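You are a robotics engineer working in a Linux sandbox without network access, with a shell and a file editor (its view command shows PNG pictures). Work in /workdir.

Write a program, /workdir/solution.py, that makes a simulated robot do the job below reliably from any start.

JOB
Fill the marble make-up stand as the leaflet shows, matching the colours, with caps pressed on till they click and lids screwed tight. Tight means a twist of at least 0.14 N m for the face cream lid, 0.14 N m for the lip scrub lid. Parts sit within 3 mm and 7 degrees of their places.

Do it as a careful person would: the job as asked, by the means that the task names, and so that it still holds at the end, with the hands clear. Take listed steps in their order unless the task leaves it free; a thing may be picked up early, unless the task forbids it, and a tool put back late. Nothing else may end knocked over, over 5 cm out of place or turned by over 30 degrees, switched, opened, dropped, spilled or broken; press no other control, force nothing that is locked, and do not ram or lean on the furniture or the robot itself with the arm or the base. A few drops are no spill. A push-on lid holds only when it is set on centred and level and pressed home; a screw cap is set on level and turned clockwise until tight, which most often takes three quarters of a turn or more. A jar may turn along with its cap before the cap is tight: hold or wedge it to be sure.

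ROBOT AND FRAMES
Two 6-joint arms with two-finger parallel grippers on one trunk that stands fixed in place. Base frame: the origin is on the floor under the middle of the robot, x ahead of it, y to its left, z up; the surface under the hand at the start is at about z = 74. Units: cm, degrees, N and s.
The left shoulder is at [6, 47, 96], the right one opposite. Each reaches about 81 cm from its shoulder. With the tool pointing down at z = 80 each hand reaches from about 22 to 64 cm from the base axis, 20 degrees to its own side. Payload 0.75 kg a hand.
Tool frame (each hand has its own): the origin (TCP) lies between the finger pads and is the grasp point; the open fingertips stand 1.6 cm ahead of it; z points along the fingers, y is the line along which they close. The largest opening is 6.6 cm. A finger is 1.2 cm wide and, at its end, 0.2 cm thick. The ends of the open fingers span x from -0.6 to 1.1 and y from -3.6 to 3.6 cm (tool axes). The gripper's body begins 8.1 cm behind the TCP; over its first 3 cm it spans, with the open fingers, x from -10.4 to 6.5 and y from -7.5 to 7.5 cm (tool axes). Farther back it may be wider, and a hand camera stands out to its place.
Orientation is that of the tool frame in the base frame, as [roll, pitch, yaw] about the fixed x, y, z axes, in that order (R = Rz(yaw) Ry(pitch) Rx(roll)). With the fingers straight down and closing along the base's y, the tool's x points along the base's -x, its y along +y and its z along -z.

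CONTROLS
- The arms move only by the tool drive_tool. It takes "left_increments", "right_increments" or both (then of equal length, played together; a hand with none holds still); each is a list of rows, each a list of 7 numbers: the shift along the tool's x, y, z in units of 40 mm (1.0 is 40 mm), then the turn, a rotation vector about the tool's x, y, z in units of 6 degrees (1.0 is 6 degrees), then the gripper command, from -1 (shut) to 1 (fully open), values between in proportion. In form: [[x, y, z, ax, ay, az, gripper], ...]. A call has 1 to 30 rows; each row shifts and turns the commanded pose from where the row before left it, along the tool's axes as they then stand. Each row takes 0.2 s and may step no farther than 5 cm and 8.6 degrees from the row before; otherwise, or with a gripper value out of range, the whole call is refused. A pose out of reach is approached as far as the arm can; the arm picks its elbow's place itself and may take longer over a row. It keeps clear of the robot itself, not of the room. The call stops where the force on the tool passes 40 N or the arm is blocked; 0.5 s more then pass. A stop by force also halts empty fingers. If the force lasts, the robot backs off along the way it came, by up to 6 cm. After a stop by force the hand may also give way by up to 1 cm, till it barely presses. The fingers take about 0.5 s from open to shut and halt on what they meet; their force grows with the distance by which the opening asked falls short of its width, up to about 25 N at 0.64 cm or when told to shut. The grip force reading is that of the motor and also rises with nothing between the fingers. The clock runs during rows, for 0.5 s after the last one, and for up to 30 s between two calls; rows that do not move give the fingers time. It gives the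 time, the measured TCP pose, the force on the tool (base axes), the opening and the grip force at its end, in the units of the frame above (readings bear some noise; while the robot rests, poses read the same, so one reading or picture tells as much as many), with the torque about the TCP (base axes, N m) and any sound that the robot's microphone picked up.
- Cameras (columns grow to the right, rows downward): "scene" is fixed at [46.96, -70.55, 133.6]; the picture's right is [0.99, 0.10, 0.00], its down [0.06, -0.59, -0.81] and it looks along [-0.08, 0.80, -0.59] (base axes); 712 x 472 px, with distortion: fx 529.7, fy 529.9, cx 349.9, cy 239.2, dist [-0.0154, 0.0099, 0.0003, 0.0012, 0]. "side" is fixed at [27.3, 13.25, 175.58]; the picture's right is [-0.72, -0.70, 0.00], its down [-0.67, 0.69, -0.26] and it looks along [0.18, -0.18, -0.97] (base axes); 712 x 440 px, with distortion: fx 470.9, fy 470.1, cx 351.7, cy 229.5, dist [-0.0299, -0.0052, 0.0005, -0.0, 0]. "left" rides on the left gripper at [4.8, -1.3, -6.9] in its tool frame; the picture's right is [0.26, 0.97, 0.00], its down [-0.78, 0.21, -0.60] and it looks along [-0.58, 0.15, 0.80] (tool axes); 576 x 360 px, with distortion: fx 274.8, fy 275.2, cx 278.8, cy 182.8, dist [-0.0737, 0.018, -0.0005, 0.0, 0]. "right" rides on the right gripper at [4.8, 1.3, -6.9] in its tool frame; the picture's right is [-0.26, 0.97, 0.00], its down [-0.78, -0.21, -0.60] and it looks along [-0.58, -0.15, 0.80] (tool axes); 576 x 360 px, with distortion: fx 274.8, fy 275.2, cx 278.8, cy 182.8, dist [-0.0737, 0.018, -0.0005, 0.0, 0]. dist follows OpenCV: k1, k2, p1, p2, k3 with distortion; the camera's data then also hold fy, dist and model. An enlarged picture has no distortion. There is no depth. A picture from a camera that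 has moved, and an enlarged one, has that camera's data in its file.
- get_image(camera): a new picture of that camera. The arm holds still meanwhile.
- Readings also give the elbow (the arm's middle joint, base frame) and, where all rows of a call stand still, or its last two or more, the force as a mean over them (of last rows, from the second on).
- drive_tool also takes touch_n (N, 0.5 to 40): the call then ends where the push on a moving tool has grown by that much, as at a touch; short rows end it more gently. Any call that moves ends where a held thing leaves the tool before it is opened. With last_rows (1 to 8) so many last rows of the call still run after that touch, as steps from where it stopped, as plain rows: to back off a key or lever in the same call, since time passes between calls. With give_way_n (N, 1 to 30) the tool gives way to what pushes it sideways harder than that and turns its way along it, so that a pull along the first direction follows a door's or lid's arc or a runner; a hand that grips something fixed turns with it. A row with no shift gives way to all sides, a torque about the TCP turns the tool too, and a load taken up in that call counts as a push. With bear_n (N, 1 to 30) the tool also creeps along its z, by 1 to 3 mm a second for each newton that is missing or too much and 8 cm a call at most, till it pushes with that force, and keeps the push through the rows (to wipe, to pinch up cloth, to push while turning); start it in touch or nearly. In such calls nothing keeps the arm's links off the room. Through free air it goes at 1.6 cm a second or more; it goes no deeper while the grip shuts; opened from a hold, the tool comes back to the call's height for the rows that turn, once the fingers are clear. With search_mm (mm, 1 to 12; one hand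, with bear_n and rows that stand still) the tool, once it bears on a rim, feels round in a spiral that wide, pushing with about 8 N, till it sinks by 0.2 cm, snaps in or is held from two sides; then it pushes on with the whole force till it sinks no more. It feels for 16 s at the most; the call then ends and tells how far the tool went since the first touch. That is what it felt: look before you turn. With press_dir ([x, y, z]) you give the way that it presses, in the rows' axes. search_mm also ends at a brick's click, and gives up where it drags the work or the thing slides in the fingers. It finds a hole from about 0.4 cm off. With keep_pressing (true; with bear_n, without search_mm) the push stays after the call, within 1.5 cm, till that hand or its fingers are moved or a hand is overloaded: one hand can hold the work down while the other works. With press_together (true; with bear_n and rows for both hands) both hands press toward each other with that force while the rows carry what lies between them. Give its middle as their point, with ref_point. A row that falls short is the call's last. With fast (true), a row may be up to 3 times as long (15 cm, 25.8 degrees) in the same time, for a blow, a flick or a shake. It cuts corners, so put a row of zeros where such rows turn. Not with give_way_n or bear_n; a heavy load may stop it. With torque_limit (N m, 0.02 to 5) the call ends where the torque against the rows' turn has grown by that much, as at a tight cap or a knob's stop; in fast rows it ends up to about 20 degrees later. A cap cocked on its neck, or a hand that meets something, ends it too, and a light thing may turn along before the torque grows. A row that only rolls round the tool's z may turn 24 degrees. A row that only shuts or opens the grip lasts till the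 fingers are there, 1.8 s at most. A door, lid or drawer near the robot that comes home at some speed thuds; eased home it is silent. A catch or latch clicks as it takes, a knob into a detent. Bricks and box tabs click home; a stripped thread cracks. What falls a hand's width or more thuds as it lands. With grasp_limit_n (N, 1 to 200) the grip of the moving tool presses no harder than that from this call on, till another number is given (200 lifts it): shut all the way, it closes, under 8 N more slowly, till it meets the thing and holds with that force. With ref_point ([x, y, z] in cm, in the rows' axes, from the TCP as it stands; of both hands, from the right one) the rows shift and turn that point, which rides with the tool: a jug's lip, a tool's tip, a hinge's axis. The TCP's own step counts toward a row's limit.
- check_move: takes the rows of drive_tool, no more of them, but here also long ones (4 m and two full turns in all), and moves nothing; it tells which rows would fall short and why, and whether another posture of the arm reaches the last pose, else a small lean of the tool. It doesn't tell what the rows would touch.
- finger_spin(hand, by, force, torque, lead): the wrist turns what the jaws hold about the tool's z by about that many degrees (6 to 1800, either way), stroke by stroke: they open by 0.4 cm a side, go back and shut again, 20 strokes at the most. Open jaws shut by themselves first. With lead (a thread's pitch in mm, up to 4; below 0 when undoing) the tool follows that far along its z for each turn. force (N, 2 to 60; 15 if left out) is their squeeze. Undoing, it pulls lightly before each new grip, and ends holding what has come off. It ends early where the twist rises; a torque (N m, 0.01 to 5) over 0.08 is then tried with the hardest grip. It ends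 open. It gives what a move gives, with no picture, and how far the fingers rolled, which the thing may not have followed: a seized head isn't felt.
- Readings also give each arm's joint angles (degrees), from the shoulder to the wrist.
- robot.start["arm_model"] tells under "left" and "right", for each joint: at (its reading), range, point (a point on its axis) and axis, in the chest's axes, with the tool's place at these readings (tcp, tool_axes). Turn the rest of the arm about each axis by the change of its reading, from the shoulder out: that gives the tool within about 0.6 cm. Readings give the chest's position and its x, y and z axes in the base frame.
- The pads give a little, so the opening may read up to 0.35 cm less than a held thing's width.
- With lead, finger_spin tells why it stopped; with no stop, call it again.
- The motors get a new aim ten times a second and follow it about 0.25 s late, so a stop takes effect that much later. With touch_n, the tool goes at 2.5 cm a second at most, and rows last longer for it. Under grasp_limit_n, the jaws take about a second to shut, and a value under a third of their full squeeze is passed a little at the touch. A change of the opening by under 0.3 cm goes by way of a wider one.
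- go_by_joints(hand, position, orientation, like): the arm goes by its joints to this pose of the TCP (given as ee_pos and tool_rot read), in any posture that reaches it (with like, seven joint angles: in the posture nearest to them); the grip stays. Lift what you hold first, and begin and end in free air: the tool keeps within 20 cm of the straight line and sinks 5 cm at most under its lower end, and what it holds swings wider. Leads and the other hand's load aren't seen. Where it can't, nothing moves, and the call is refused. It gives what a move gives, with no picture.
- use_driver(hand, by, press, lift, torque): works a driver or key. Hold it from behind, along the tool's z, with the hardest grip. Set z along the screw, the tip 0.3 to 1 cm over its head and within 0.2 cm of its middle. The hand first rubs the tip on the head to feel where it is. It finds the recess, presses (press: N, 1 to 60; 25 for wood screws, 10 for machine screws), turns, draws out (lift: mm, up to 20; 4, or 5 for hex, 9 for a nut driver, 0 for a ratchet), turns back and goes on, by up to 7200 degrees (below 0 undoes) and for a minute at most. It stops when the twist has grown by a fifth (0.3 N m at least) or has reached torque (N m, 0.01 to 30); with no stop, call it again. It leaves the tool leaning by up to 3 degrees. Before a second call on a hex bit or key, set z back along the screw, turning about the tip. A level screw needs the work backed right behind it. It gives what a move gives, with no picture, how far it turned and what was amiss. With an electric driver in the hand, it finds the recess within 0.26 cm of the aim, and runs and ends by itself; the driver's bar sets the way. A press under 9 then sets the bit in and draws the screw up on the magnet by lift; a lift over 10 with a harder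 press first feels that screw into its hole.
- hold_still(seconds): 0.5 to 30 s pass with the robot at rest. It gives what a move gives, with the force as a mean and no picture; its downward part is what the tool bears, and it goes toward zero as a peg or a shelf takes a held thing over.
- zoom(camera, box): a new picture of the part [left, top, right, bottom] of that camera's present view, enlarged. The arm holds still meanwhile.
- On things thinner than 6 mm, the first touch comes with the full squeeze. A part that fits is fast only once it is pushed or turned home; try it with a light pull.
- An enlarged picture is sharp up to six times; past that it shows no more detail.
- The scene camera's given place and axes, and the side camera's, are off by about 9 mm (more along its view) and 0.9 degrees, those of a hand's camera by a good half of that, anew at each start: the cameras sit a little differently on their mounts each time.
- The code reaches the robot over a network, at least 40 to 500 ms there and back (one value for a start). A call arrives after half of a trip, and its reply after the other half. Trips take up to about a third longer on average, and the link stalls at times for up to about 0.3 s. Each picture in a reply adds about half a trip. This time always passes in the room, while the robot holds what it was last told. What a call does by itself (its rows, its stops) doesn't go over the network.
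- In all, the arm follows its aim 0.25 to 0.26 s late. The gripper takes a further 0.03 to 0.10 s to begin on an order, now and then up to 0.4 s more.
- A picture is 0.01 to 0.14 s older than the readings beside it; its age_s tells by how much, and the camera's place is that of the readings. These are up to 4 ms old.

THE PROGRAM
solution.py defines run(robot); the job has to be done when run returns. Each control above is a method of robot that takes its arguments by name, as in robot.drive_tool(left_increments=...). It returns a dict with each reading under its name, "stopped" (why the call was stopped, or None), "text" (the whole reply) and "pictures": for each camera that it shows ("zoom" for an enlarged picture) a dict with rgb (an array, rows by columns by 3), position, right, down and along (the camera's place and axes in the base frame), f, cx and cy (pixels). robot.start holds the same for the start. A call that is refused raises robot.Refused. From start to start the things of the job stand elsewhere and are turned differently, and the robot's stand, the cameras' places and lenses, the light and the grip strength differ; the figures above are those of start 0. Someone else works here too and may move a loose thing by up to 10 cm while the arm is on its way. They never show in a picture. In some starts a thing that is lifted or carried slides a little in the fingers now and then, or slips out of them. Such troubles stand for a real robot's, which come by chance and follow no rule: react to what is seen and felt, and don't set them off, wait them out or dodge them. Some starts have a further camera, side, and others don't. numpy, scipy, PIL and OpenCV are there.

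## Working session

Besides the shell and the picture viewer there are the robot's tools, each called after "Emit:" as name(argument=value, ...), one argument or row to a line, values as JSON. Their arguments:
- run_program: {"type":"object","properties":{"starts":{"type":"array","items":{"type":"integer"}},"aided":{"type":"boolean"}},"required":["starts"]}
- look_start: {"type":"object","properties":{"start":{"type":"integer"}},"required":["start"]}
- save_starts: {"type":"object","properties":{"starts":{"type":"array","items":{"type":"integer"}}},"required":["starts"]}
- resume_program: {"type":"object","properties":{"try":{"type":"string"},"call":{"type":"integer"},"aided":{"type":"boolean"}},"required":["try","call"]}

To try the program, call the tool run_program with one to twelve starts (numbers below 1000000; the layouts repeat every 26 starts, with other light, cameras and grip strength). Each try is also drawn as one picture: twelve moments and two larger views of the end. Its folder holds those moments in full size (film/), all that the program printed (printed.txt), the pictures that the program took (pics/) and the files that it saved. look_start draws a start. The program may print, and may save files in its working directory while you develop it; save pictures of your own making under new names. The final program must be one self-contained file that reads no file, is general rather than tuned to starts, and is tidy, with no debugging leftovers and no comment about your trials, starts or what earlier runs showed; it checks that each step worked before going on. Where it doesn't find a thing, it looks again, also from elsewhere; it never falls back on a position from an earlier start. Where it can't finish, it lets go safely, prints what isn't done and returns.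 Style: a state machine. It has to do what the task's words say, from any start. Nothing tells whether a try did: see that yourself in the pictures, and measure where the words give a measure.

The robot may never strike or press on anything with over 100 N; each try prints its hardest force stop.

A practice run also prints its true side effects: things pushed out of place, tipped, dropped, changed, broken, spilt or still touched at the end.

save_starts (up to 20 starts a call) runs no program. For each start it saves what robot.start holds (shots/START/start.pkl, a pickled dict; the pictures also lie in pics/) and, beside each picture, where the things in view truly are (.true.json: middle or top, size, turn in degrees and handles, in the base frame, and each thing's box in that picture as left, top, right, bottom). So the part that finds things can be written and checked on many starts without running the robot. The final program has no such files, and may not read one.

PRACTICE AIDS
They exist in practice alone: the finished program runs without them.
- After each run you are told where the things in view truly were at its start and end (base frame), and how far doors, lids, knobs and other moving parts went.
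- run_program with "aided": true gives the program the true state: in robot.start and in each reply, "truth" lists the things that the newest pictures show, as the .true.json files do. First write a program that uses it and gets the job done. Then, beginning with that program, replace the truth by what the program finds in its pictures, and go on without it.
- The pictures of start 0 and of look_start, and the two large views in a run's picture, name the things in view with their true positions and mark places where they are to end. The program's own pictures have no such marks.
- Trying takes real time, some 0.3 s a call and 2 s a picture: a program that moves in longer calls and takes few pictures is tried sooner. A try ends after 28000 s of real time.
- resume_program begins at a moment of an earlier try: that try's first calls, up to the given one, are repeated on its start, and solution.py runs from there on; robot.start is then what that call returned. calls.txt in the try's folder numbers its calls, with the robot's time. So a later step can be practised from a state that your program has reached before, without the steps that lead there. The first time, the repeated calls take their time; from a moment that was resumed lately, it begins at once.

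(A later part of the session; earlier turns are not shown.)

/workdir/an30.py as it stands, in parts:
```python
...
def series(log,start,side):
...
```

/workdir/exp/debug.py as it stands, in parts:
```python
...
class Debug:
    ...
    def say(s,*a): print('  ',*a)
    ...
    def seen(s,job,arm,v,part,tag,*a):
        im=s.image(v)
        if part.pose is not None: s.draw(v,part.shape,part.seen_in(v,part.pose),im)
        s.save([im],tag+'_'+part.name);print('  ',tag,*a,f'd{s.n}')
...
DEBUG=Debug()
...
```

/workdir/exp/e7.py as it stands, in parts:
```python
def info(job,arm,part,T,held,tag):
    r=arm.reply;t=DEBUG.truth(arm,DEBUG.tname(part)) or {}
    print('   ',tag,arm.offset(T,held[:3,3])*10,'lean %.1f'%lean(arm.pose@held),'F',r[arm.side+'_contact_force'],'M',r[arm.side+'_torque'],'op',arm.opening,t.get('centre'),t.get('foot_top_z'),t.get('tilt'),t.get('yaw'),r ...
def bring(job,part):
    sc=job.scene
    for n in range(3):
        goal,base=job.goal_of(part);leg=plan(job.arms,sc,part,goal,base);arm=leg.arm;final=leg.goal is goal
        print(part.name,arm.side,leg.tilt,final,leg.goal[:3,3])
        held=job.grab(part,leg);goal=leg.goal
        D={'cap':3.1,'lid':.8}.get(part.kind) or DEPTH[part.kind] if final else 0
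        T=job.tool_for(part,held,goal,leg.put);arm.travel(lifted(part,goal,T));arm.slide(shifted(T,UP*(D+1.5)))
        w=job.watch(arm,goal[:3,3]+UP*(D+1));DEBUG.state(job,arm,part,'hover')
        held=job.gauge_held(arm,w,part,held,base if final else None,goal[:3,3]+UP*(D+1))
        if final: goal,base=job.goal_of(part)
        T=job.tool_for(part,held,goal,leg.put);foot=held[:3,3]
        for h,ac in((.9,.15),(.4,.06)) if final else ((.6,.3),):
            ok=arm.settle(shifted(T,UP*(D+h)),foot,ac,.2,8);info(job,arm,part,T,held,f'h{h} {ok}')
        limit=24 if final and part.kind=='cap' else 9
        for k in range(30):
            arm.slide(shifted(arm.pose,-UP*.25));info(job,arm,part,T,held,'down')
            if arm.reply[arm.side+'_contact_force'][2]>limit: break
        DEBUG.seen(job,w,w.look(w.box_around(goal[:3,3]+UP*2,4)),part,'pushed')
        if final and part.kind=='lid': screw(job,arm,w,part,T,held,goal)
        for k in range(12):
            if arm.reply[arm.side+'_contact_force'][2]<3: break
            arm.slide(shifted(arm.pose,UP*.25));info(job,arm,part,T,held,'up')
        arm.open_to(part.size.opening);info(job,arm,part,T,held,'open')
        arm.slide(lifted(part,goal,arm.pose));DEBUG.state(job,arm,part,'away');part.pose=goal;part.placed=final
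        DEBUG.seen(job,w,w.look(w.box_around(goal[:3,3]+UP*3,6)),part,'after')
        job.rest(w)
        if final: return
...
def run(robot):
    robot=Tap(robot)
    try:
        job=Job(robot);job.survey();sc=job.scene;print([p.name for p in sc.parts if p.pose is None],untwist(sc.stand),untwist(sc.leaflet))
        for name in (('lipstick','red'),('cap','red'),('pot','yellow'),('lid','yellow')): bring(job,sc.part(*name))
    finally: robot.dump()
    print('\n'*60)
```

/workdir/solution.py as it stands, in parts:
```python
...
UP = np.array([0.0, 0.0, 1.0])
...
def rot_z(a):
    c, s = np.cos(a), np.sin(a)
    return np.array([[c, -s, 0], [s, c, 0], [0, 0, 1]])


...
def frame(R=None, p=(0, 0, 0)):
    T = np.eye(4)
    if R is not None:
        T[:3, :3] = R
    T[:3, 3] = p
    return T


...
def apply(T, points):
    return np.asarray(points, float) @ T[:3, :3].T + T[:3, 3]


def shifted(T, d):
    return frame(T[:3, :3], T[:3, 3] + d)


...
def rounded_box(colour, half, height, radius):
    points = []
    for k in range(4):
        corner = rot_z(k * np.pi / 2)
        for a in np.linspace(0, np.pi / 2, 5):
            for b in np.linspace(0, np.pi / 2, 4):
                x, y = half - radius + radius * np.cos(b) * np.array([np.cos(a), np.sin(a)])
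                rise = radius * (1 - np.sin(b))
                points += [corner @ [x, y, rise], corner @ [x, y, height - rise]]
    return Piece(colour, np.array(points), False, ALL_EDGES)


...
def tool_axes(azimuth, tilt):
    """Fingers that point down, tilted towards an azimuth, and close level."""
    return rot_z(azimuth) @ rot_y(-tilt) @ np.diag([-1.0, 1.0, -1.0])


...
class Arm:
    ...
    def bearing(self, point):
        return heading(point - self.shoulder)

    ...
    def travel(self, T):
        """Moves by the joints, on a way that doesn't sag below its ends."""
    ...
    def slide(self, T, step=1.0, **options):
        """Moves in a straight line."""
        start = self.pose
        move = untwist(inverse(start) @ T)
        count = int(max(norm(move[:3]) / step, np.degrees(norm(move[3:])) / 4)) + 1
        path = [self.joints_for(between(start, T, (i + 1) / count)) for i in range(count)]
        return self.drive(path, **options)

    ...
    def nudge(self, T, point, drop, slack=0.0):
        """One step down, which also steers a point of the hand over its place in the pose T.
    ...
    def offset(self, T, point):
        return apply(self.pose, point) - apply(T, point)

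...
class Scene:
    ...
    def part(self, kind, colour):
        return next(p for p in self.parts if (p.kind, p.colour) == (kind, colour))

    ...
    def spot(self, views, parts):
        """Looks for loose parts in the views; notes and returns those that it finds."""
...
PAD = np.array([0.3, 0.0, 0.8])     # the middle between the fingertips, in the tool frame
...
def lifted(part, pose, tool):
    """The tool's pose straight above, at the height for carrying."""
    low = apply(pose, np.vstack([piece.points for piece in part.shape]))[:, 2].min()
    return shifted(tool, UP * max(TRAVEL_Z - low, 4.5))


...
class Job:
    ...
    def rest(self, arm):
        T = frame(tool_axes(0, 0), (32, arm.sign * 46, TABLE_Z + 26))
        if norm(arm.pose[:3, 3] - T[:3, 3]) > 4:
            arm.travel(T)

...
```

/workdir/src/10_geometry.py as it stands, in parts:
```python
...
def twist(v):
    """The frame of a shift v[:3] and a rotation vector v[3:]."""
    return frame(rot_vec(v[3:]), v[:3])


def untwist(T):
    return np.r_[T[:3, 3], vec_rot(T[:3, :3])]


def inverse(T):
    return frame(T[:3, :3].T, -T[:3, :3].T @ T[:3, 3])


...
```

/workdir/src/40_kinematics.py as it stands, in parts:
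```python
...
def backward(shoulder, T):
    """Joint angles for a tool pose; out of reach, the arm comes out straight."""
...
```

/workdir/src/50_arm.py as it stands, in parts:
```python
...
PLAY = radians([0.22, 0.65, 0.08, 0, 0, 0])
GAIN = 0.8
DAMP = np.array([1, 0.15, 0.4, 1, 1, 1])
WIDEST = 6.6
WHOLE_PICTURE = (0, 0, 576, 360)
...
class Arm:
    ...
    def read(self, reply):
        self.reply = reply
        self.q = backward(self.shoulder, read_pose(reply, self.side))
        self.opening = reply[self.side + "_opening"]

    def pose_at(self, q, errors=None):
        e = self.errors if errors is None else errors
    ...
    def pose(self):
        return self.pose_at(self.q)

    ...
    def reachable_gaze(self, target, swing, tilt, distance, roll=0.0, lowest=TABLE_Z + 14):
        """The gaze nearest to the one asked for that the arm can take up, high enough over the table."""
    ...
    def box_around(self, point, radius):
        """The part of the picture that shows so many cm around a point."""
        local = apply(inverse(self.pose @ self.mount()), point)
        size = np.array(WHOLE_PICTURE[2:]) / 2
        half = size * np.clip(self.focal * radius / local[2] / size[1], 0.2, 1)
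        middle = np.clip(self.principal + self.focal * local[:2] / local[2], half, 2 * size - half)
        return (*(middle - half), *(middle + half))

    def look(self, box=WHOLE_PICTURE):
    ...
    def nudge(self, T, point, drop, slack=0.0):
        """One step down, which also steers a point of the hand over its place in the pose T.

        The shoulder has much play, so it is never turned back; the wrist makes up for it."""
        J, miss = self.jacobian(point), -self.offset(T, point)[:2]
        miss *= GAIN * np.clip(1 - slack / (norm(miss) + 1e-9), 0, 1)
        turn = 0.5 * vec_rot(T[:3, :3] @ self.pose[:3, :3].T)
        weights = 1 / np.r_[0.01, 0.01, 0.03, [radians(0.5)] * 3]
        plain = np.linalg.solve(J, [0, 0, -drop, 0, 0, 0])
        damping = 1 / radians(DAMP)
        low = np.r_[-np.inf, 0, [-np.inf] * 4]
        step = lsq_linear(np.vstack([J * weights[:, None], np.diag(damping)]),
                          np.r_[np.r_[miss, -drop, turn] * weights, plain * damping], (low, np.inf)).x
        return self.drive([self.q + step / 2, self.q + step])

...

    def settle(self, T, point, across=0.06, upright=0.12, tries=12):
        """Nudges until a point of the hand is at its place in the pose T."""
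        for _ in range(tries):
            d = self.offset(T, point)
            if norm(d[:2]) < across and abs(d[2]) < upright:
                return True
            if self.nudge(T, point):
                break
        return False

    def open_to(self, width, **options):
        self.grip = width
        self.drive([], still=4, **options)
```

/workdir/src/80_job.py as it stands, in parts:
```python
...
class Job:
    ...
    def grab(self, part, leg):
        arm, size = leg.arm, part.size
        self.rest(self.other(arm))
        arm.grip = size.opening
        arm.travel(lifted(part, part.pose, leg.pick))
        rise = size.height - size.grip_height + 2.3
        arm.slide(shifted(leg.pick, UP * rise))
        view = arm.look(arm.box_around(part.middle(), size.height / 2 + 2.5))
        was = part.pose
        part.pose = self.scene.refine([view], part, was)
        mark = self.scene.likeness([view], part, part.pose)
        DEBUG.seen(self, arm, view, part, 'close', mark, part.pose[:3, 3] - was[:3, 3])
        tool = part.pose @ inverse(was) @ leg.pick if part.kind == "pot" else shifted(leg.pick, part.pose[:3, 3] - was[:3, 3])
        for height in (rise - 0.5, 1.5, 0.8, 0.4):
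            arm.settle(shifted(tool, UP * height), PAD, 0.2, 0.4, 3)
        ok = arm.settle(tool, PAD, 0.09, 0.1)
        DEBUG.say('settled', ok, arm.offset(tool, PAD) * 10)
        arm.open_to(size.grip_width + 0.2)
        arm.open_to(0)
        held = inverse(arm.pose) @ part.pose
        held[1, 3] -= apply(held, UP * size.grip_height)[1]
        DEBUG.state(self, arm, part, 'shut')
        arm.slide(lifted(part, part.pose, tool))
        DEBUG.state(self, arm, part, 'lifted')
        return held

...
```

```bash
cd /workdir && cat > an31.py <<'E'
from an30 import *
log,start=pickle.load(open('runs/011_start1/calls.pkl','rb'))
S=series(log,start,'left')
np.set_printoptions(precision=2,suppress=True,linewidth=200,floatmode='fixed',sign=' ')
for a,b in ((3,26),(136,158)):
  for p,e in zip(S[a:b],S[a+1:b+1]):
    D=untwist(inverse(p['C'])@e['C']);Q=backward(np.array([6,47,96.]),p['P']@twist(D))-p['q']
    print(e['i'],e['n'],'cmd',np.degrees(Q),'got',np.degrees(e['q']-p['q']),'e',np.degrees(e['qc']-e['q']),'F',e['W'][:3])
E
python3 an31.py | tail -47
```

```text
['stopped', 'text', 'time_s', 'left_ee_pos', 'left_tool_rot', 'left_contact_force', 'left_torque', 'left_opening', 'left_grip_force', 'left_joint angles', 'left_elbow', 'right_ee_pos', 'right_tool_rot', 'right_contact_force', 'right_torque', 'right_opening', 'right_grip_force', 'right_joint angles', 'right_elbow', "left joints allow a turn about the tool's z of", 'chest position', 'chest axes', 'truth']
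[[6.0, 47.0, -4.81], [6.0, 47.0, 0.0], [6.0, 47.0, 0.0]]
5 2 cmd [ 0.02  0.10  0.30 -0.03 -0.30 -0.06] got [ 0.01 -0.36  1.16 -0.00 -0.80  0.01] e [ 0.11 -1.39  0.34  0.51 -0.18  0.10] F [ 20.80 -13.00   1.60]
6 2 cmd [ 0.02  0.10  0.31 -0.03 -0.41 -0.06] got [ 0.01 -0.03  0.45 -0.00 -0.43  0.01] e [ 0.12 -1.36  0.36  0.48 -0.23  0.02] F [ 20.70 -12.40   2.00]
7 2 cmd [ 0.01  0.10  0.31 -0.03 -0.41 -0.07] got [ 0.04 -0.12  0.34 -0.11 -0.42  0.05] e [ 0.09 -1.23  0.49  0.56 -0.29 -0.10] F [ 17.50 -11.30   2.30]
8 2 cmd [-0.00  0.10  0.31  0.00 -0.32 -0.08] got [-0.01  0.09  0.38  0.00 -0.27 -0.01] e [ 0.10 -1.32  0.57  0.56 -0.40 -0.17] F [ 19.10 -11.80   1.40]
9 2 cmd [ 0.00  0.09  0.32  0.00 -0.41 -0.07] got [-0.01 -0.11  0.50  0.02 -0.49 -0.11] e [ 0.12 -1.20  0.54  0.55 -0.38 -0.14] F [ 5.50 -3.20 -1.10]
10 2 cmd [ 0.01  0.09  0.32  0.00 -0.38 -0.03] got [-0.01 -0.00  0.29  0.02 -0.38 -0.11] e [ 0.13 -1.19  0.71  0.53 -0.44 -0.06] F [ 15.40 -10.40   1.90]
11 2 cmd [ 0.01  0.09  0.31 -0.00 -0.32  0.01] got [ 0.00 -0.11  0.93 -0.00 -0.72  0.00] e [ 0.14 -1.07  0.23  0.53 -0.10 -0.06] F [ 18.40 -10.90   1.00]
12 2 cmd [ 0.01  0.09  0.33  0.00 -0.43  0.01] got [ 0.03  0.06  0.15 -0.01 -0.21  0.03] e [ 0.12 -1.13  0.56  0.54 -0.38 -0.09] F [17.70 -9.70  0.90]
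13 2 cmd [-0.01  0.09  0.32 -0.00 -0.41 -0.01] got [-0.00  0.01  0.24  0.00 -0.35 -0.00] e [ 0.11 -1.13  0.78  0.54 -0.49 -0.10] F [16.00 -9.30  1.40]
14 2 cmd [-0.01  0.09  0.31 -0.00 -0.34 -0.01] got [-0.00 -0.12  0.56  0.00 -0.64 -0.00] e [ 0.10 -0.99  0.66  0.54 -0.24 -0.10] F [14.00 -8.70  2.50]
15 2 cmd [-0.01  0.10  0.30 -0.00 -0.25 -0.00] got [-0.01 -0.05  0.66  0.00 -0.51 -0.01] e [ 0.11 -0.93  0.44  0.53 -0.05 -0.10] F [15.10 -9.10  0.90]
16 2 cmd [-0.00  1.42  0.27 -0.00 -0.33 -0.00] got [ 0.01  0.46  0.11 -0.00  0.13  0.01] e [ 0.10 -0.08  0.78  0.53 -0.59 -0.12] F [-6.40  3.50  1.20]
17 2 cmd [-0.01  0.13  0.27 -0.00 -0.61 -0.01] got [-0.01 -0.06  0.19  0.00 -0.43 -0.01] e [ 0.10  0.03  0.99  0.53 -0.82 -0.12] F [-1.40  0.80  2.70]
18 2 cmd [-0.01  0.12  0.27 -0.00 -0.45 -0.00] got [-0.01  0.42 -0.17  0.00 -0.05 -0.01] e [ 0.10 -0.33  1.55  0.53 -1.28 -0.12] F [-4.90  2.50  1.60]
19 2 cmd [-0.00  0.12  0.26 -0.00 -0.44  0.00] got [-0.02 -0.13  0.72  0.00 -0.80 -0.02] e [ 0.12 -0.15  1.20  0.53 -0.96 -0.10] F [ 3.90 -2.70  3.30]
20 2 cmd [ 0.01  0.13  0.25 -0.00 -0.37  0.01] got [ 0.03  0.14 -0.08 -0.00 -0.26  0.03] e [ 0.11 -0.23  1.64  0.53 -1.11 -0.12] F [ 0.70 -0.80  3.90]
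21 2 cmd [-0.00  0.12  0.24 -0.00 -0.20 -0.00] got [ 0.02  0.01  1.02 -0.19 -0.82 -0.04] e [ 0.09 -0.19  0.99  0.73 -0.53 -0.09] F [ 4.90 -3.60  2.90]
22 2 cmd [ 0.00  0.15  0.22  0.08 -0.35  0.03] got [ 0.01  0.00  0.46 -0.00 -0.57  0.01] e [ 0.08 -0.12  0.87  0.80 -0.37 -0.08] F [ 4.20 -3.20  2.90]
23 2 cmd [-0.00  0.15  0.21  0.08 -0.31  0.02] got [ 0.02 -0.01  0.49 -0.00 -0.47  0.02] e [ 0.06 -0.04  0.72  0.89 -0.26 -0.08] F [ 2.40 -1.90  2.50]
24 2 cmd [-0.46  0.16  0.19  0.08 -0.34  0.01] got [-0.24  0.02  0.53  0.40 -0.25 -0.05] e [-0.16  0.03  0.53  0.56 -0.41 -0.03] F [ 0.50  0.40  2.80]
25 11 cmd [  0.63   4.26 -25.09  -0.21  20.37   0.04] got [  0.13   5.49 -27.34  -0.09  21.85  -0.01] e [ 0.26 -2.42  5.17  0.44 -3.07  0.13] F [-5.10  3.50  1.40]
26 4 cmd [  0.06  -7.01  19.01  -0.11 -13.45   0.05] got [  0.16  -5.80  19.08  -0.31 -13.98   0.08] e [ 0.18 -1.84  1.48  0.63 -0.71  0.05] F [ 21.30 -13.00   2.20]
27 2 cmd [-0.49  0.10  0.26  0.07  0.04 -0.00] got [-0.02 -0.18  0.61  0.10 -0.13 -0.04] e [-0.29 -1.65  1.29  0.61 -0.60  0.08] F [ 19.90 -11.20   1.60]
138 2 cmd [ 0.02  0.16 -0.01 -0.04  0.32  0.04] got [ 0.01 -0.01  1.41 -0.10 -0.46 -0.04] e [ 0.30 -0.33  0.75 -0.01 -0.91  0.48] F [-12.20   8.60   0.70]
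139 21 cmd [-12.91 -38.47  40.90  17.24  26.58 -51.27] got [-12.44 -37.92  41.06  17.52  25.87 -51.18] e [-0.29 -0.98  0.96  0.21 -0.42 -0.25] F [ 8.30 -9.80 -0.10]
140 5 cmd [ 0.48  4.14  4.36 -0.17 -5.90 -0.73] got [-0.01  2.59  4.69  0.22 -6.10 -1.02] e [ 0.21  0.58  0.64 -0.18 -0.25  0.02] F [ 0.60 -0.90  4.00]
141 2 cmd [-0.45  0.21  0.18 -0.10 -0.43  0.01] got [ 0.03  0.20  0.20 -0.16 -0.15 -0.03] e [-0.28  0.54  0.67 -0.13 -0.54  0.06] F [ 1.10  0.00  3.90]
142 2 cmd [-0.01  0.22  0.18 -0.04 -0.56  0.03] got [-0.03  0.32  0.14 -0.38 -0.46  0.10] e [-0.27  0.40  0.76  0.20 -0.65 -0.03] F [-0.10 -0.90  1.90]
143 2 cmd [ 0.49  0.21  0.19  0.10 -0.50  0.03] got [ 0.02  0.05  0.47  0.01 -0.88  0.07] e [ 0.19  0.53  0.53  0.30 -0.27 -0.08] F [-0.50 -0.30  3.00]
144 2 cmd [ 0.04  0.22  0.18  0.10 -0.36 -0.02] got [ 0.02  0.23  0.09  0.20 -0.21 -0.11] e [ 0.20  0.47  0.67  0.20 -0.43 -0.00] F [-0.20 -1.30  3.20]
145 2 cmd [ 0.01  0.21  0.18  0.03 -0.37 -0.02] got [ 0.01  0.15  0.07 -0.01 -0.22  0.09] e [ 0.20  0.50  0.82  0.24 -0.58 -0.13] F [ 0.60 -1.60  3.20]
146 2 cmd [ 0.01  0.21  0.18  0.03 -0.33 -0.05] got [ 0.00  0.03  0.49  0.00 -0.66 -0.05] e [ 0.20  0.64  0.56  0.27 -0.26 -0.15] F [ 0.60 -1.60  3.10]
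147 2 cmd [ 0.02  0.22  0.16  0.04 -0.35 -0.06] got [ 0.01  0.13  0.22  0.00 -0.36  0.08] e [ 0.19  0.69  0.55  0.32 -0.26 -0.30] F [-0.10 -0.80  4.00]
148 2 cmd [ 0.02  0.23  0.16  0.04 -0.35 -0.10] got [-0.01  0.20  0.25  0.33 -0.26 -0.32] e [ 0.21  0.68  0.51  0.03 -0.35 -0.09] F [-1.80  1.40  1.60]
149 2 cmd [-0.46  0.24  0.15 -0.05 -0.45 -0.05] got [-0.07  0.28  0.02 -0.11 -0.26 -0.14] e [-0.18  0.60  0.68  0.09 -0.55 -0.01] F [ 1.00 -0.90  3.30]
150 2 cmd [ 0.48  0.23  0.15  0.00 -0.40  0.01] got [-0.01  0.29 -0.04  0.12 -0.06  0.00] e [ 0.29  0.50  0.92 -0.03 -0.90 -0.02] F [-0.30 -1.80  3.60]
151 2 cmd [ 0.03  0.23  0.16 -0.04 -0.42 -0.02] got [ 0.01  0.14  0.38 -0.01 -0.67  0.07] e [ 0.30  0.55  0.74 -0.05 -0.66 -0.12] F [ 1.10 -0.70  3.90]
152 2 cmd [ 0.03  0.23  0.15 -0.03 -0.38 -0.06] got [ 0.03  0.14  0.44 -0.24 -0.74  0.01] e [ 0.28  0.60  0.50  0.16 -0.32 -0.19] F [ 0.30 -0.90  3.10]
153 2 cmd [ 0.04  0.24  0.14  0.07 -0.37 -0.05] got [ 0.12  0.18  0.01  0.03 -0.18 -0.12] e [ 0.20  0.62  0.68  0.21 -0.51 -0.14] F [-0.10 -0.90  2.70]
154 2 cmd [-0.47  0.24  0.14  0.07 -0.32 -0.03] got [ 0.01  0.20  0.19  0.22 -0.27 -0.14] e [-0.29  0.62  0.68  0.06 -0.57 -0.04] F [ 2.30 -0.70  3.80]
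155 2 cmd [-0.06  0.24  0.13 -0.00 -0.38 -0.02] got [-0.05  0.23  0.20  0.04 -0.42 -0.11] e [-0.31  0.60  0.66  0.02 -0.54  0.04] F [ 1.80 -0.20  3.70]
156 2 cmd [-0.03  0.25  0.13  0.00 -0.38  0.00] got [-0.13  0.24  0.19 -0.02 -0.33 -0.16] e [-0.22  0.56  0.65  0.04 -0.59  0.19] F [-1.20  1.50  2.90]
157 2 cmd [ 0.49  0.25  0.13  0.03 -0.43  0.05] got [-0.00  0.15  0.38 -0.04 -0.69  0.27] e [ 0.26  0.63  0.44  0.12 -0.33 -0.04] F [ 1.30 -1.90  3.30]
158 2 cmd [ 0.07  0.26  0.11  0.04 -0.39 -0.06] got [ 0.05  0.16  0.16 -0.03 -0.47  0.14] e [ 0.27  0.69  0.45  0.20 -0.25 -0.26] F [ 1.10 -1.60  3.90]
159 2 cmd [ 0.05  0.26  0.11  0.04 -0.30 -0.11] got [ 0.01  0.15  0.16  0.02 -0.30 -0.03] e [ 0.30  0.75  0.45  0.22 -0.27 -0.35] F [ 0.50 -1.80  2.80]
```

```bash
cd /workdir && cat > exp/e8.py <<'E'
def run(robot):
    global GAIN
    job=Job(robot);out=[]
    for a in job.arms: job.rest(a)
    for arm in job.arms:
        for r,tilt in ((60,10),(60,25),(67,30),(67,45),(71,40),(71,50)):
            p=arm.shoulder+rot_z(arm.sign*radians(3))@[r,0,0];p[2]=81;R=tool_axes(arm.bearing(p),radians(tilt));T=frame(R,p-R@PAD)
            foot=apply(inverse(T),p-UP*4);b=rot_z(-arm.bearing(p))
            for G,drop in ((.0,.25),(.3,.25),(.3,.12),(.6,.25)):
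                arm.travel(shifted(T,UP*7));arm.slide(shifted(T,UP*3));L=[]
                for k in range(40):
                    d=arm.offset(T,foot);L.append(np.r_[b@d*10])
                    if d[2]<-1.2: break
                    GAIN=.7 if k<3 else G
                    arm.nudge(T,foot,drop if k>2 else .3)
                L=np.array(L);M=L[5:];dz=np.diff(M[:,2])
                print(arm.side,r,tilt,G,drop,'q2 %.0f'%np.degrees(arm.q[2]),'first',L[0],'mean',M[:,:2].mean(0),'sd',M[:,:2].std(0),'max %.1f'%norm(M[:,:2],axis=1).max(),'dz %.1f..%.1f'%(dz.min(),dz.max()))
        arm.slide(shifted(T,UP*9));job.rest(arm)
E
cat src/*.py exp/debug.py exp/e8.py > solution.py; echo "print(' '*3000)" >/dev/null; sed -i "s/^        arm.slide(shifted(T,UP\*9));job.rest(arm)/&\n    print(' '*3000)/" solution.py
```

```text
(no output)
```

Emit:
run_program(
  starts=[1],
  aided=true,
)

```text
start 1: the program ran to its end; ended at 1317 s after 1227 calls; force stops 0; side effects: none; picture: runs/012_start1/film.png
truly, at the start (base frame, cm): marble make-up stand middle [53.4, 6.4, 75.5], turned -96.0 degrees; red lipstick middle [50.3, 24.2, 77.2], turned -84.0 degrees; orange lipstick middle [36.5, 36.0, 77.2], turned -80.0 degrees; pink lipstick middle [46.5, 26.6, 77.2], turned -94.0 degrees; purple lipstick middle [55.5, 27.8, 77.2], turned -111.0 degrees; brown lipstick middle [36.0, 30.4, 77.2], turned -90.0 degrees; face cream pot middle [59.5, -18.3, 75.8], turned -85.0 degrees; lip scrub pot middle [61.2, 27.6, 75.8], turned -71.0 degrees; powder brush middle [65.3, -16.4, 78.1], turned -78.0 degrees; red lipstick cap middle [54.7, -22.4, 75.9], turned -97.0 degrees; orange lipstick cap middle [41.4, -15.6, 75.9], turned -62.0 degrees; pink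 lipstick cap middle [36.4, -17.2, 75.9], turned -85.0 degrees; purple lipstick cap middle [42.1, -22.3, 75.9], turned -70.0 degrees; brown lipstick cap middle [48.4, -15.7, 75.9], turned -84.0 degrees; face cream lid middle [61.6, 40.0, 74.7], turned -87.0 degrees; lip scrub lid middle [57.8, -30.6, 74.7], turned -89.0 degrees
truly, at the end (base frame, cm): marble make-up stand middle [53.4, 6.4, 75.5], turned -96.0 degrees; red lipstick middle [50.3, 24.2, 77.2], turned -84.0 degrees; orange lipstick middle [36.5, 36.0, 77.2], turned -80.0 degrees; pink lipstick middle [46.5, 26.6, 77.2], turned -94.0 degrees; purple lipstick middle [55.5, 27.8, 77.2], turned -111.0 degrees; brown lipstick middle [36.0, 30.4, 77.2], turned -90.0 degrees; face cream pot middle [59.5, -18.3, 75.8], turned -85.0 degrees; lip scrub pot middle [61.2, 27.6, 75.8], turned -71.0 degrees; powder brush middle [65.3, -16.4, 78.1], turned -78.0 degrees; red lipstick cap middle [54.7, -22.4, 75.9], turned -97.0 degrees; orange lipstick cap middle [41.4, -15.6, 75.9], turned -62.0 degrees; pink lipstick cap middle [36.4, -17.2, 75.9], turned -85.0 degrees; purple lipstick cap middle [42.1, -22.3, 75.9], turned -70.0 degrees; brown lipstick cap middle [48.4, -15.7, 75.9], turned -84.0 degrees; face cream lid middle [61.6, 40.0, 74.7], turned -87.0 degrees; lip scrub lid middle [57.8, -30.6, 74.7], turned -89.0 degrees
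```

```bash
cd /workdir && grep -v '^ *$' runs/012_start1/printed.txt | cut -c1-150
```

```text
left 60 10 0.0 0.25 q2 51 first [ 3.66 -0.11 33.59] mean [ 1.02 -0.22] sd [0.56 0.33] max 1.8 dz -4.4..-0.3
left 60 10 0.3 0.25 q2 52 first [ 4.16  0.43 38.98] mean [ 0.23 -0.01] sd [1.32 0.27] max 2.6 dz -7.5..-0.4
left 60 10 0.3 0.12 q2 52 first [ 4.93  0.3  37.78] mean [-0.17  0.07] sd [1.07 0.53] max 2.4 dz -4.5..0.3
left 60 10 0.6 0.25 q2 51 first [ 2.05 -0.26 37.59] mean [-0.09 -0.01] sd [0.87 0.31] max 1.8 dz -4.0..-0.3
left 60 25 0.0 0.25 q2 74 first [ 0.5  -0.55 33.59] mean [ 0.61 -0.16] sd [0.76 0.99] max 2.4 dz -4.3..-0.4
left 60 25 0.3 0.25 q2 74 first [ 4.24 -1.22 36.69] mean [-0.19  0.15] sd [1.6  0.58] max 3.1 dz -5.5..-0.5
left 60 25 0.3 0.12 q2 75 first [ 5.27 -1.07 37.69] mean [-0.04  0.09] sd [0.84 0.53] max 2.4 dz -3.1..0.6
left 60 25 0.6 0.25 q2 74 first [ 4.77 -0.19 37.79] mean [0.15 0.  ] sd [0.66 0.5 ] max 1.4 dz -5.2..-1.4
left 67 30 0.0 0.25 q2 50 first [ 2.7  -0.45 35.69] mean [3.31 0.98] sd [0.65 0.92] max 5.2 dz -6.4..-0.4
left 67 30 0.3 0.25 q2 52 first [ 4.14 -1.31 40.49] mean [ 0.29 -0.02] sd [0.86 0.83] max 2.4 dz -5.8..-0.5
left 67 30 0.3 0.12 q2 51 first [ 2.75  2.45 38.09] mean [ 0.18 -0.04] sd [1.03 0.78] max 2.2 dz -4.9..1.2
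left 67 30 0.6 0.25 q2 51 first [ 3.08 -0.41 38.7 ] mean [-0.06 -0.03] sd [0.88 0.29] max 2.4 dz -4.9..-0.1
left 67 45 0.0 0.25 q2 71 first [ 0.49  1.29 31.93] mean [0.45 0.2 ] sd [0.92 0.35] max 2.1 dz -5.1..-0.1
left 67 45 0.3 0.25 q2 71 first [ 3.28 -0.22 40.19] mean [-0.12 -0.3 ] sd [0.91 0.68] max 1.8 dz -4.4..0.5
left 67 45 0.3 0.12 q2 71 first [ 1.4   0.8  34.42] mean [ 0.18 -0.05] sd [0.74 0.54] max 1.9 dz -3.6..0.3
left 67 45 0.6 0.25 q2 71 first [ 0.21  0.14 33.6 ] mean [ 0.03 -0.07] sd [1.07 0.89] max 2.4 dz -5.0..0.4
left 71 40 0.0 0.25 q2 44 first [ 2.44  1.03 35.45] mean [-0.01 -0.19] sd [0.74 0.44] max 1.4 dz -7.8..-0.1
left 71 40 0.3 0.25 q2 46 first [ 3.87 -0.24 41.19] mean [-0.01  0.25] sd [1.07 0.64] max 2.6 dz -6.6..0.0
left 71 40 0.3 0.12 q2 46 first [ 2.59  0.01 41.69] mean [-0.05 -0.07] sd [1.23 0.54] max 2.5 dz -4.5..1.3
left 71 40 0.6 0.25 q2 46 first [ 3.01 -0.21 41.11] mean [ 0.01 -0.19] sd [1.49 0.46] max 3.3 dz -9.3..2.2
left 71 50 0.0 0.25 q2 60 first [ 1.1  -0.51 34.48] mean [-0.92 -0.03] sd [0.66 0.51] max 2.7 dz -4.1..-1.5
left 71 50 0.3 0.25 q2 59 first [ 3.76 -1.07 40.93] mean [-0.38  0.08] sd [0.81 0.82] max 1.9 dz -6.9..0.2
left 71 50 0.3 0.12 q2 59 first [ 3.07  0.11 39.61] mean [-0.07 -0.05] sd [0.93 0.77] max 3.4 dz -4.3..3.2
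left 71 50 0.6 0.25 q2 59 first [ 3.02 -1.02 37.21] mean [-0.12 -0.07] sd [0.84 0.61] max 2.2 dz -4.8..1.3
right 60 10 0.0 0.25 q2 51 first [ 3.45  0.34 33.99] mean [ 2.54 -0.32] sd [1.34 0.32] max 4.6 dz -6.5..-0.2
right 60 10 0.3 0.25 q2 52 first [ 4.49  0.27 37.38] mean [ 0.01 -0.  ] sd [0.54 0.35] max 1.1 dz -7.0..-0.3
right 60 10 0.3 0.12 q2 52 first [ 2.8  -1.37 37.68] mean [-0.    0.01] sd [1.17 0.38] max 3.6 dz -5.5..0.1
right 60 10 0.6 0.25 q2 52 first [ 4.31 -0.04 38.28] mean [-0.16 -0.02] sd [1.17 0.67] max 2.3 dz -5.5..-0.0
right 60 25 0.0 0.25 q2 75 first [-0.34  1.08 34.69] mean [-0.53 -0.58] sd [0.68 0.35] max 2.1 dz -3.6..-0.3
right 60 25 0.3 0.25 q2 74 first [ 2.98 -0.54 38.6 ] mean [0.01 0.02] sd [1.09 0.31] max 2.5 dz -5.0..0.4
right 60 25 0.3 0.12 q2 75 first [ 3.95  1.56 37.1 ] mean [-0.13 -0.03] sd [0.79 0.64] max 2.2 dz -3.1..0.0
right 60 25 0.6 0.25 q2 74 first [ 5.31 -0.03 37.49] mean [ 0.21 -0.01] sd [0.9  0.77] max 2.2 dz -4.7..-0.3
right 67 30 0.0 0.25 q2 50 first [ 2.97  0.51 35.08] mean [1.32 0.01] sd [0.62 0.59] max 2.4 dz -5.9..-0.4
right 67 30 0.3 0.25 q2 51 first [ 4.11  0.24 40.9 ] mean [ 0.3  -0.01] sd [0.7  0.27] max 1.7 dz -4.7..-0.2
right 67 30 0.3 0.12 q2 51 first [ 2.47 -0.19 40.  ] mean [-0.01  0.  ] sd [0.84 0.58] max 2.3 dz -4.9..1.1
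right 67 30 0.6 0.25 q2 51 first [ 3.51 -0.24 40.3 ] mean [ 0.05 -0.12] sd [0.93 0.88] max 2.0 dz -5.5..-0.8
right 67 45 0.0 0.25 q2 71 first [ 1.15 -0.07 34.96] mean [0.89 0.08] sd [0.74 0.27] max 2.6 dz -3.7..0.0
right 67 45 0.3 0.25 q2 71 first [ 2.01 -0.93 35.25] mean [-0.19 -0.08] sd [1.22 0.3 ] max 2.2 dz -5.6..1.2
right 67 45 0.3 0.12 q2 71 first [ 3.98 -0.6  38.46] mean [-0.05  0.02] sd [0.78 0.72] max 2.6 dz -2.7..0.5
right 67 45 0.6 0.25 q2 71 first [ 0.33 -0.49 32.6 ] mean [-0.06 -0.05] sd [0.91 0.42] max 1.6 dz -5.1..-0.2
right 71 40 0.0 0.25 q2 44 first [ 3.32 -0.16 36.98] mean [-0.38  0.69] sd [1.06 0.4 ] max 1.9 dz -7.0..-0.5
right 71 40 0.3 0.25 q2 45 first [ 1.21 -0.71 34.36] mean [-0.25 -0.12] sd [1.68 0.69] max 3.0 dz -5.3..1.1
right 71 40 0.3 0.12 q2 45 first [ 3.66 -1.25 41.48] mean [0.04 0.04] sd [1.06 0.5 ] max 3.0 dz -4.7..1.3
right 71 40 0.6 0.25 q2 45 first [ 4.24  1.4  41.98] mean [-0.11 -0.13] sd [0.56 0.78] max 2.0 dz -6.1..0.0
right 71 50 0.0 0.25 q2 60 first [-0.45 -0.82 31.95] mean [-0.31  0.03] sd [0.86 0.81] max 2.4 dz -5.6..-0.9
right 71 50 0.3 0.25 q2 59 first [ 4.79 -0.51 42.86] mean [-0.37  0.27] sd [0.91 0.65] max 2.2 dz -6.0..-0.6
right 71 50 0.3 0.12 q2 59 first [ 2.71  1.32 38.31] mean [-0.07  0.01] sd [0.9  0.62] max 1.9 dz -4.5..1.9
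right 71 50 0.6 0.25 q2 59 first [ 3.07 -0.27 40.91] mean [-0.15  0.05] sd [1.1  0.93] max 2.5 dz -6.8..0.2
```

```bash
cd /workdir && python3 - <<'E'
s=open('src/50_arm.py').read()
s=s.replace('GAIN = 0.8\nDAMP = np.array([1, 0.15, 0.4, 1, 1, 1])\n','# How freely each joint may be used for steering.\nSTEERING = radians([1, 0.15, 0.4, 1, 1, 1])\n')
s=s.replace("miss *= GAIN * np.clip","miss *= 0.55 * np.clip").replace("damping = 1 / radians(DAMP)","damping = 1 / STEERING")
s=s.replace("""        self.opening = reply[self.side + "_opening"]
""","""        self.opening = reply[self.side + "_opening"]
        self.push = reply[self.side + "_contact_force"][2]
""")
a=s.index('    def settle(');b=s.index('    def open_to(')
s=s[:a]+'''    def lower(self, T, point, height=0.0, force=6.5, slack=0.0):
        """Steps down till a point of the hand is so high over its place in T, or till the hand bears with a force."""
        for _ in range(70):
            left = self.offset(T, point)[2] - height
            if left < 0.1:
                return True
            if self.push > force:
                break
            self.nudge(T, point, min(0.3, 0.75 * left), slack)
        return False

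    def centre(self, T, point, within, lowest):
        """Steers sideways, till the point is well over its place or has sunk too low for that."""
        for _ in range(6):
            d = self.offset(T, point)
            if norm(d[:2]) < within or d[2] < lowest:
                break
            self.nudge(T, point, 0.0)

    def ease_off(self):
        for _ in range(16):
            if self.push < 4:
                break
            self.slide(shifted(self.pose, UP * 0.3))

'''+s[b:]
open('src/50_arm.py','w').write(s)
s=open('src/80_job.py').read()
a=s.index('        for height in (rise - 0.5');b=s.index("        DEBUG.say('settled'")
s=s[:a]+'''        ok = arm.lower(tool, PAD, 0.05)
        arm.centre(tool, PAD, 0.12, -0.1)
'''+s[b:]
s=s.replace("""        DEBUG.seen(self, arm, view, part, 'close', mark, part.pose[:3, 3] - was[:3, 3])
""","""        DEBUG.seen(self, arm, view, part, 'close', mark, part.pose[:3, 3] - was[:3, 3])
        if mark is not None and mark < 0.4:
            arm.slide(lifted(part, was, leg.pick))
            arm.travel(arm.reachable_gaze(was[:3, 3], 10, 5, 34))
            self.scene.spot([arm.look()], [part])
            return None
""")
open('src/80_job.py','w').write(s)
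s=open('exp/e7.py').read()
a=s.index("        for h,ac in(");b=s.index("        DEBUG.seen(job,w,w.look(w.box_around(goal[:3,3]+UP*2,4))")
s=s[:a]+'''        ok=arm.lower(T,foot,D+.3);arm.centre(T,foot,.07,D+.05);info(job,arm,part,T,held,f'gate {ok}')
        limit=24 if final and part.kind=='cap' else 7
        for k in range(40):
            arm.nudge(T,foot,.3,.1 if arm.offset(T,foot)[2]<D-.2 else 0);info(job,arm,part,T,held,'down')
            if arm.push>limit: break
'''+s[b:]
s=s.replace("held=job.grab(part,leg);goal=leg.goal","held=job.grab(part,leg);goal=leg.goal\n        if held is None: continue").replace("range(3):\n        goal","range(4):\n        goal").replace("UP*(D+1.5)","UP*(D+2.2)").replace("print('\\n'*60)","print(' '*3000)")
s=s.replace("[l for l in r['text'].split('\\n') if 'click' in l or 'sound' in l or 'crack' in l]","[l for l in r['text'].split('\\n') if 'click' in l or 'sound' in l or 'crack' in l] or ''")
open('exp/e7.py','w').write(s)
E
cat src/*.py exp/debug.py exp/e7.py > solution.py
```

```text
(no output)
```

Emit:
run_program(
  starts=[1],
  aided=true,
)

```text
start 1: the program ran to its end; ended at 690 s after 396 calls; force stops 0; side effects: none; picture: runs/013_start1/film.png
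truly, at the start (base frame, cm): marble make-up stand middle [53.4, 6.4, 75.5], turned -96.0 degrees; red lipstick middle [50.3, 24.2, 77.2], turned -84.0 degrees; orange lipstick middle [36.5, 36.0, 77.2], turned -80.0 degrees; pink lipstick middle [46.5, 26.6, 77.2], turned -94.0 degrees; purple lipstick middle [55.5, 27.8, 77.2], turned -111.0 degrees; brown lipstick middle [36.0, 30.4, 77.2], turned -90.0 degrees; face cream pot middle [59.5, -18.3, 75.8], turned -85.0 degrees; lip scrub pot middle [61.2, 27.6, 75.8], turned -71.0 degrees; powder brush middle [65.3, -16.4, 78.1], turned -78.0 degrees; red lipstick cap middle [54.7, -22.4, 75.9], turned -97.0 degrees; orange lipstick cap middle [41.4, -15.6, 75.9], turned -62.0 degrees; pink lipstick cap middle [36.4, -17.2, 75.9], turned -85.0 degrees; purple lipstick cap middle [42.1, -22.3, 75.9], turned -70.0 degrees; brown lipstick cap middle [48.4, -15.7, 75.9], turned -84.0 degrees; face cream lid middle [61.6, 40.0, 74.7], turned -87.0 degrees; lip scrub lid middle [57.8, -30.6, 74.7], turned -89.0 degrees
truly, at the end (base frame, cm): marble make-up stand middle [53.5, 6.4, 75.5], turned -96.0 degrees; red lipstick middle [58.5, 15.9, 78.6], turned -76.0 degrees; orange lipstick middle [36.5, 36.0, 77.2], turned -80.0 degrees; pink lipstick middle [46.5, 26.6, 77.2], turned -94.0 degrees; purple lipstick middle [55.5, 27.8, 77.2], turned -111.0 degrees; brown lipstick middle [36.0, 30.4, 77.2], turned -90.0 degrees; face cream pot middle [59.5, -18.3, 75.8], turned -85.0 degrees; lip scrub pot middle [49.5, -0.8, 77.6], turned 174.0 degrees; powder brush middle [65.3, -16.4, 78.1], turned -78.0 degrees; red lipstick cap middle [58.5, 15.9, 80.6], turned -40.0 degrees; orange lipstick cap middle [41.4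, -15.6, 75.9], turned -62.0 degrees; pink lipstick cap middle [36.4, -17.2, 75.9], turned -85.0 degrees; purple lipstick cap middle [42.1, -22.3, 75.9], turned -70.0 degrees; brown lipstick cap middle [48.4, -15.7, 75.9], turned -84.0 degrees; face cream lid middle [61.6, 40.0, 74.7], turned -87.0 degrees; lip scrub lid middle [49.5, -0.8, 79.6], turned 162.0 degrees
```

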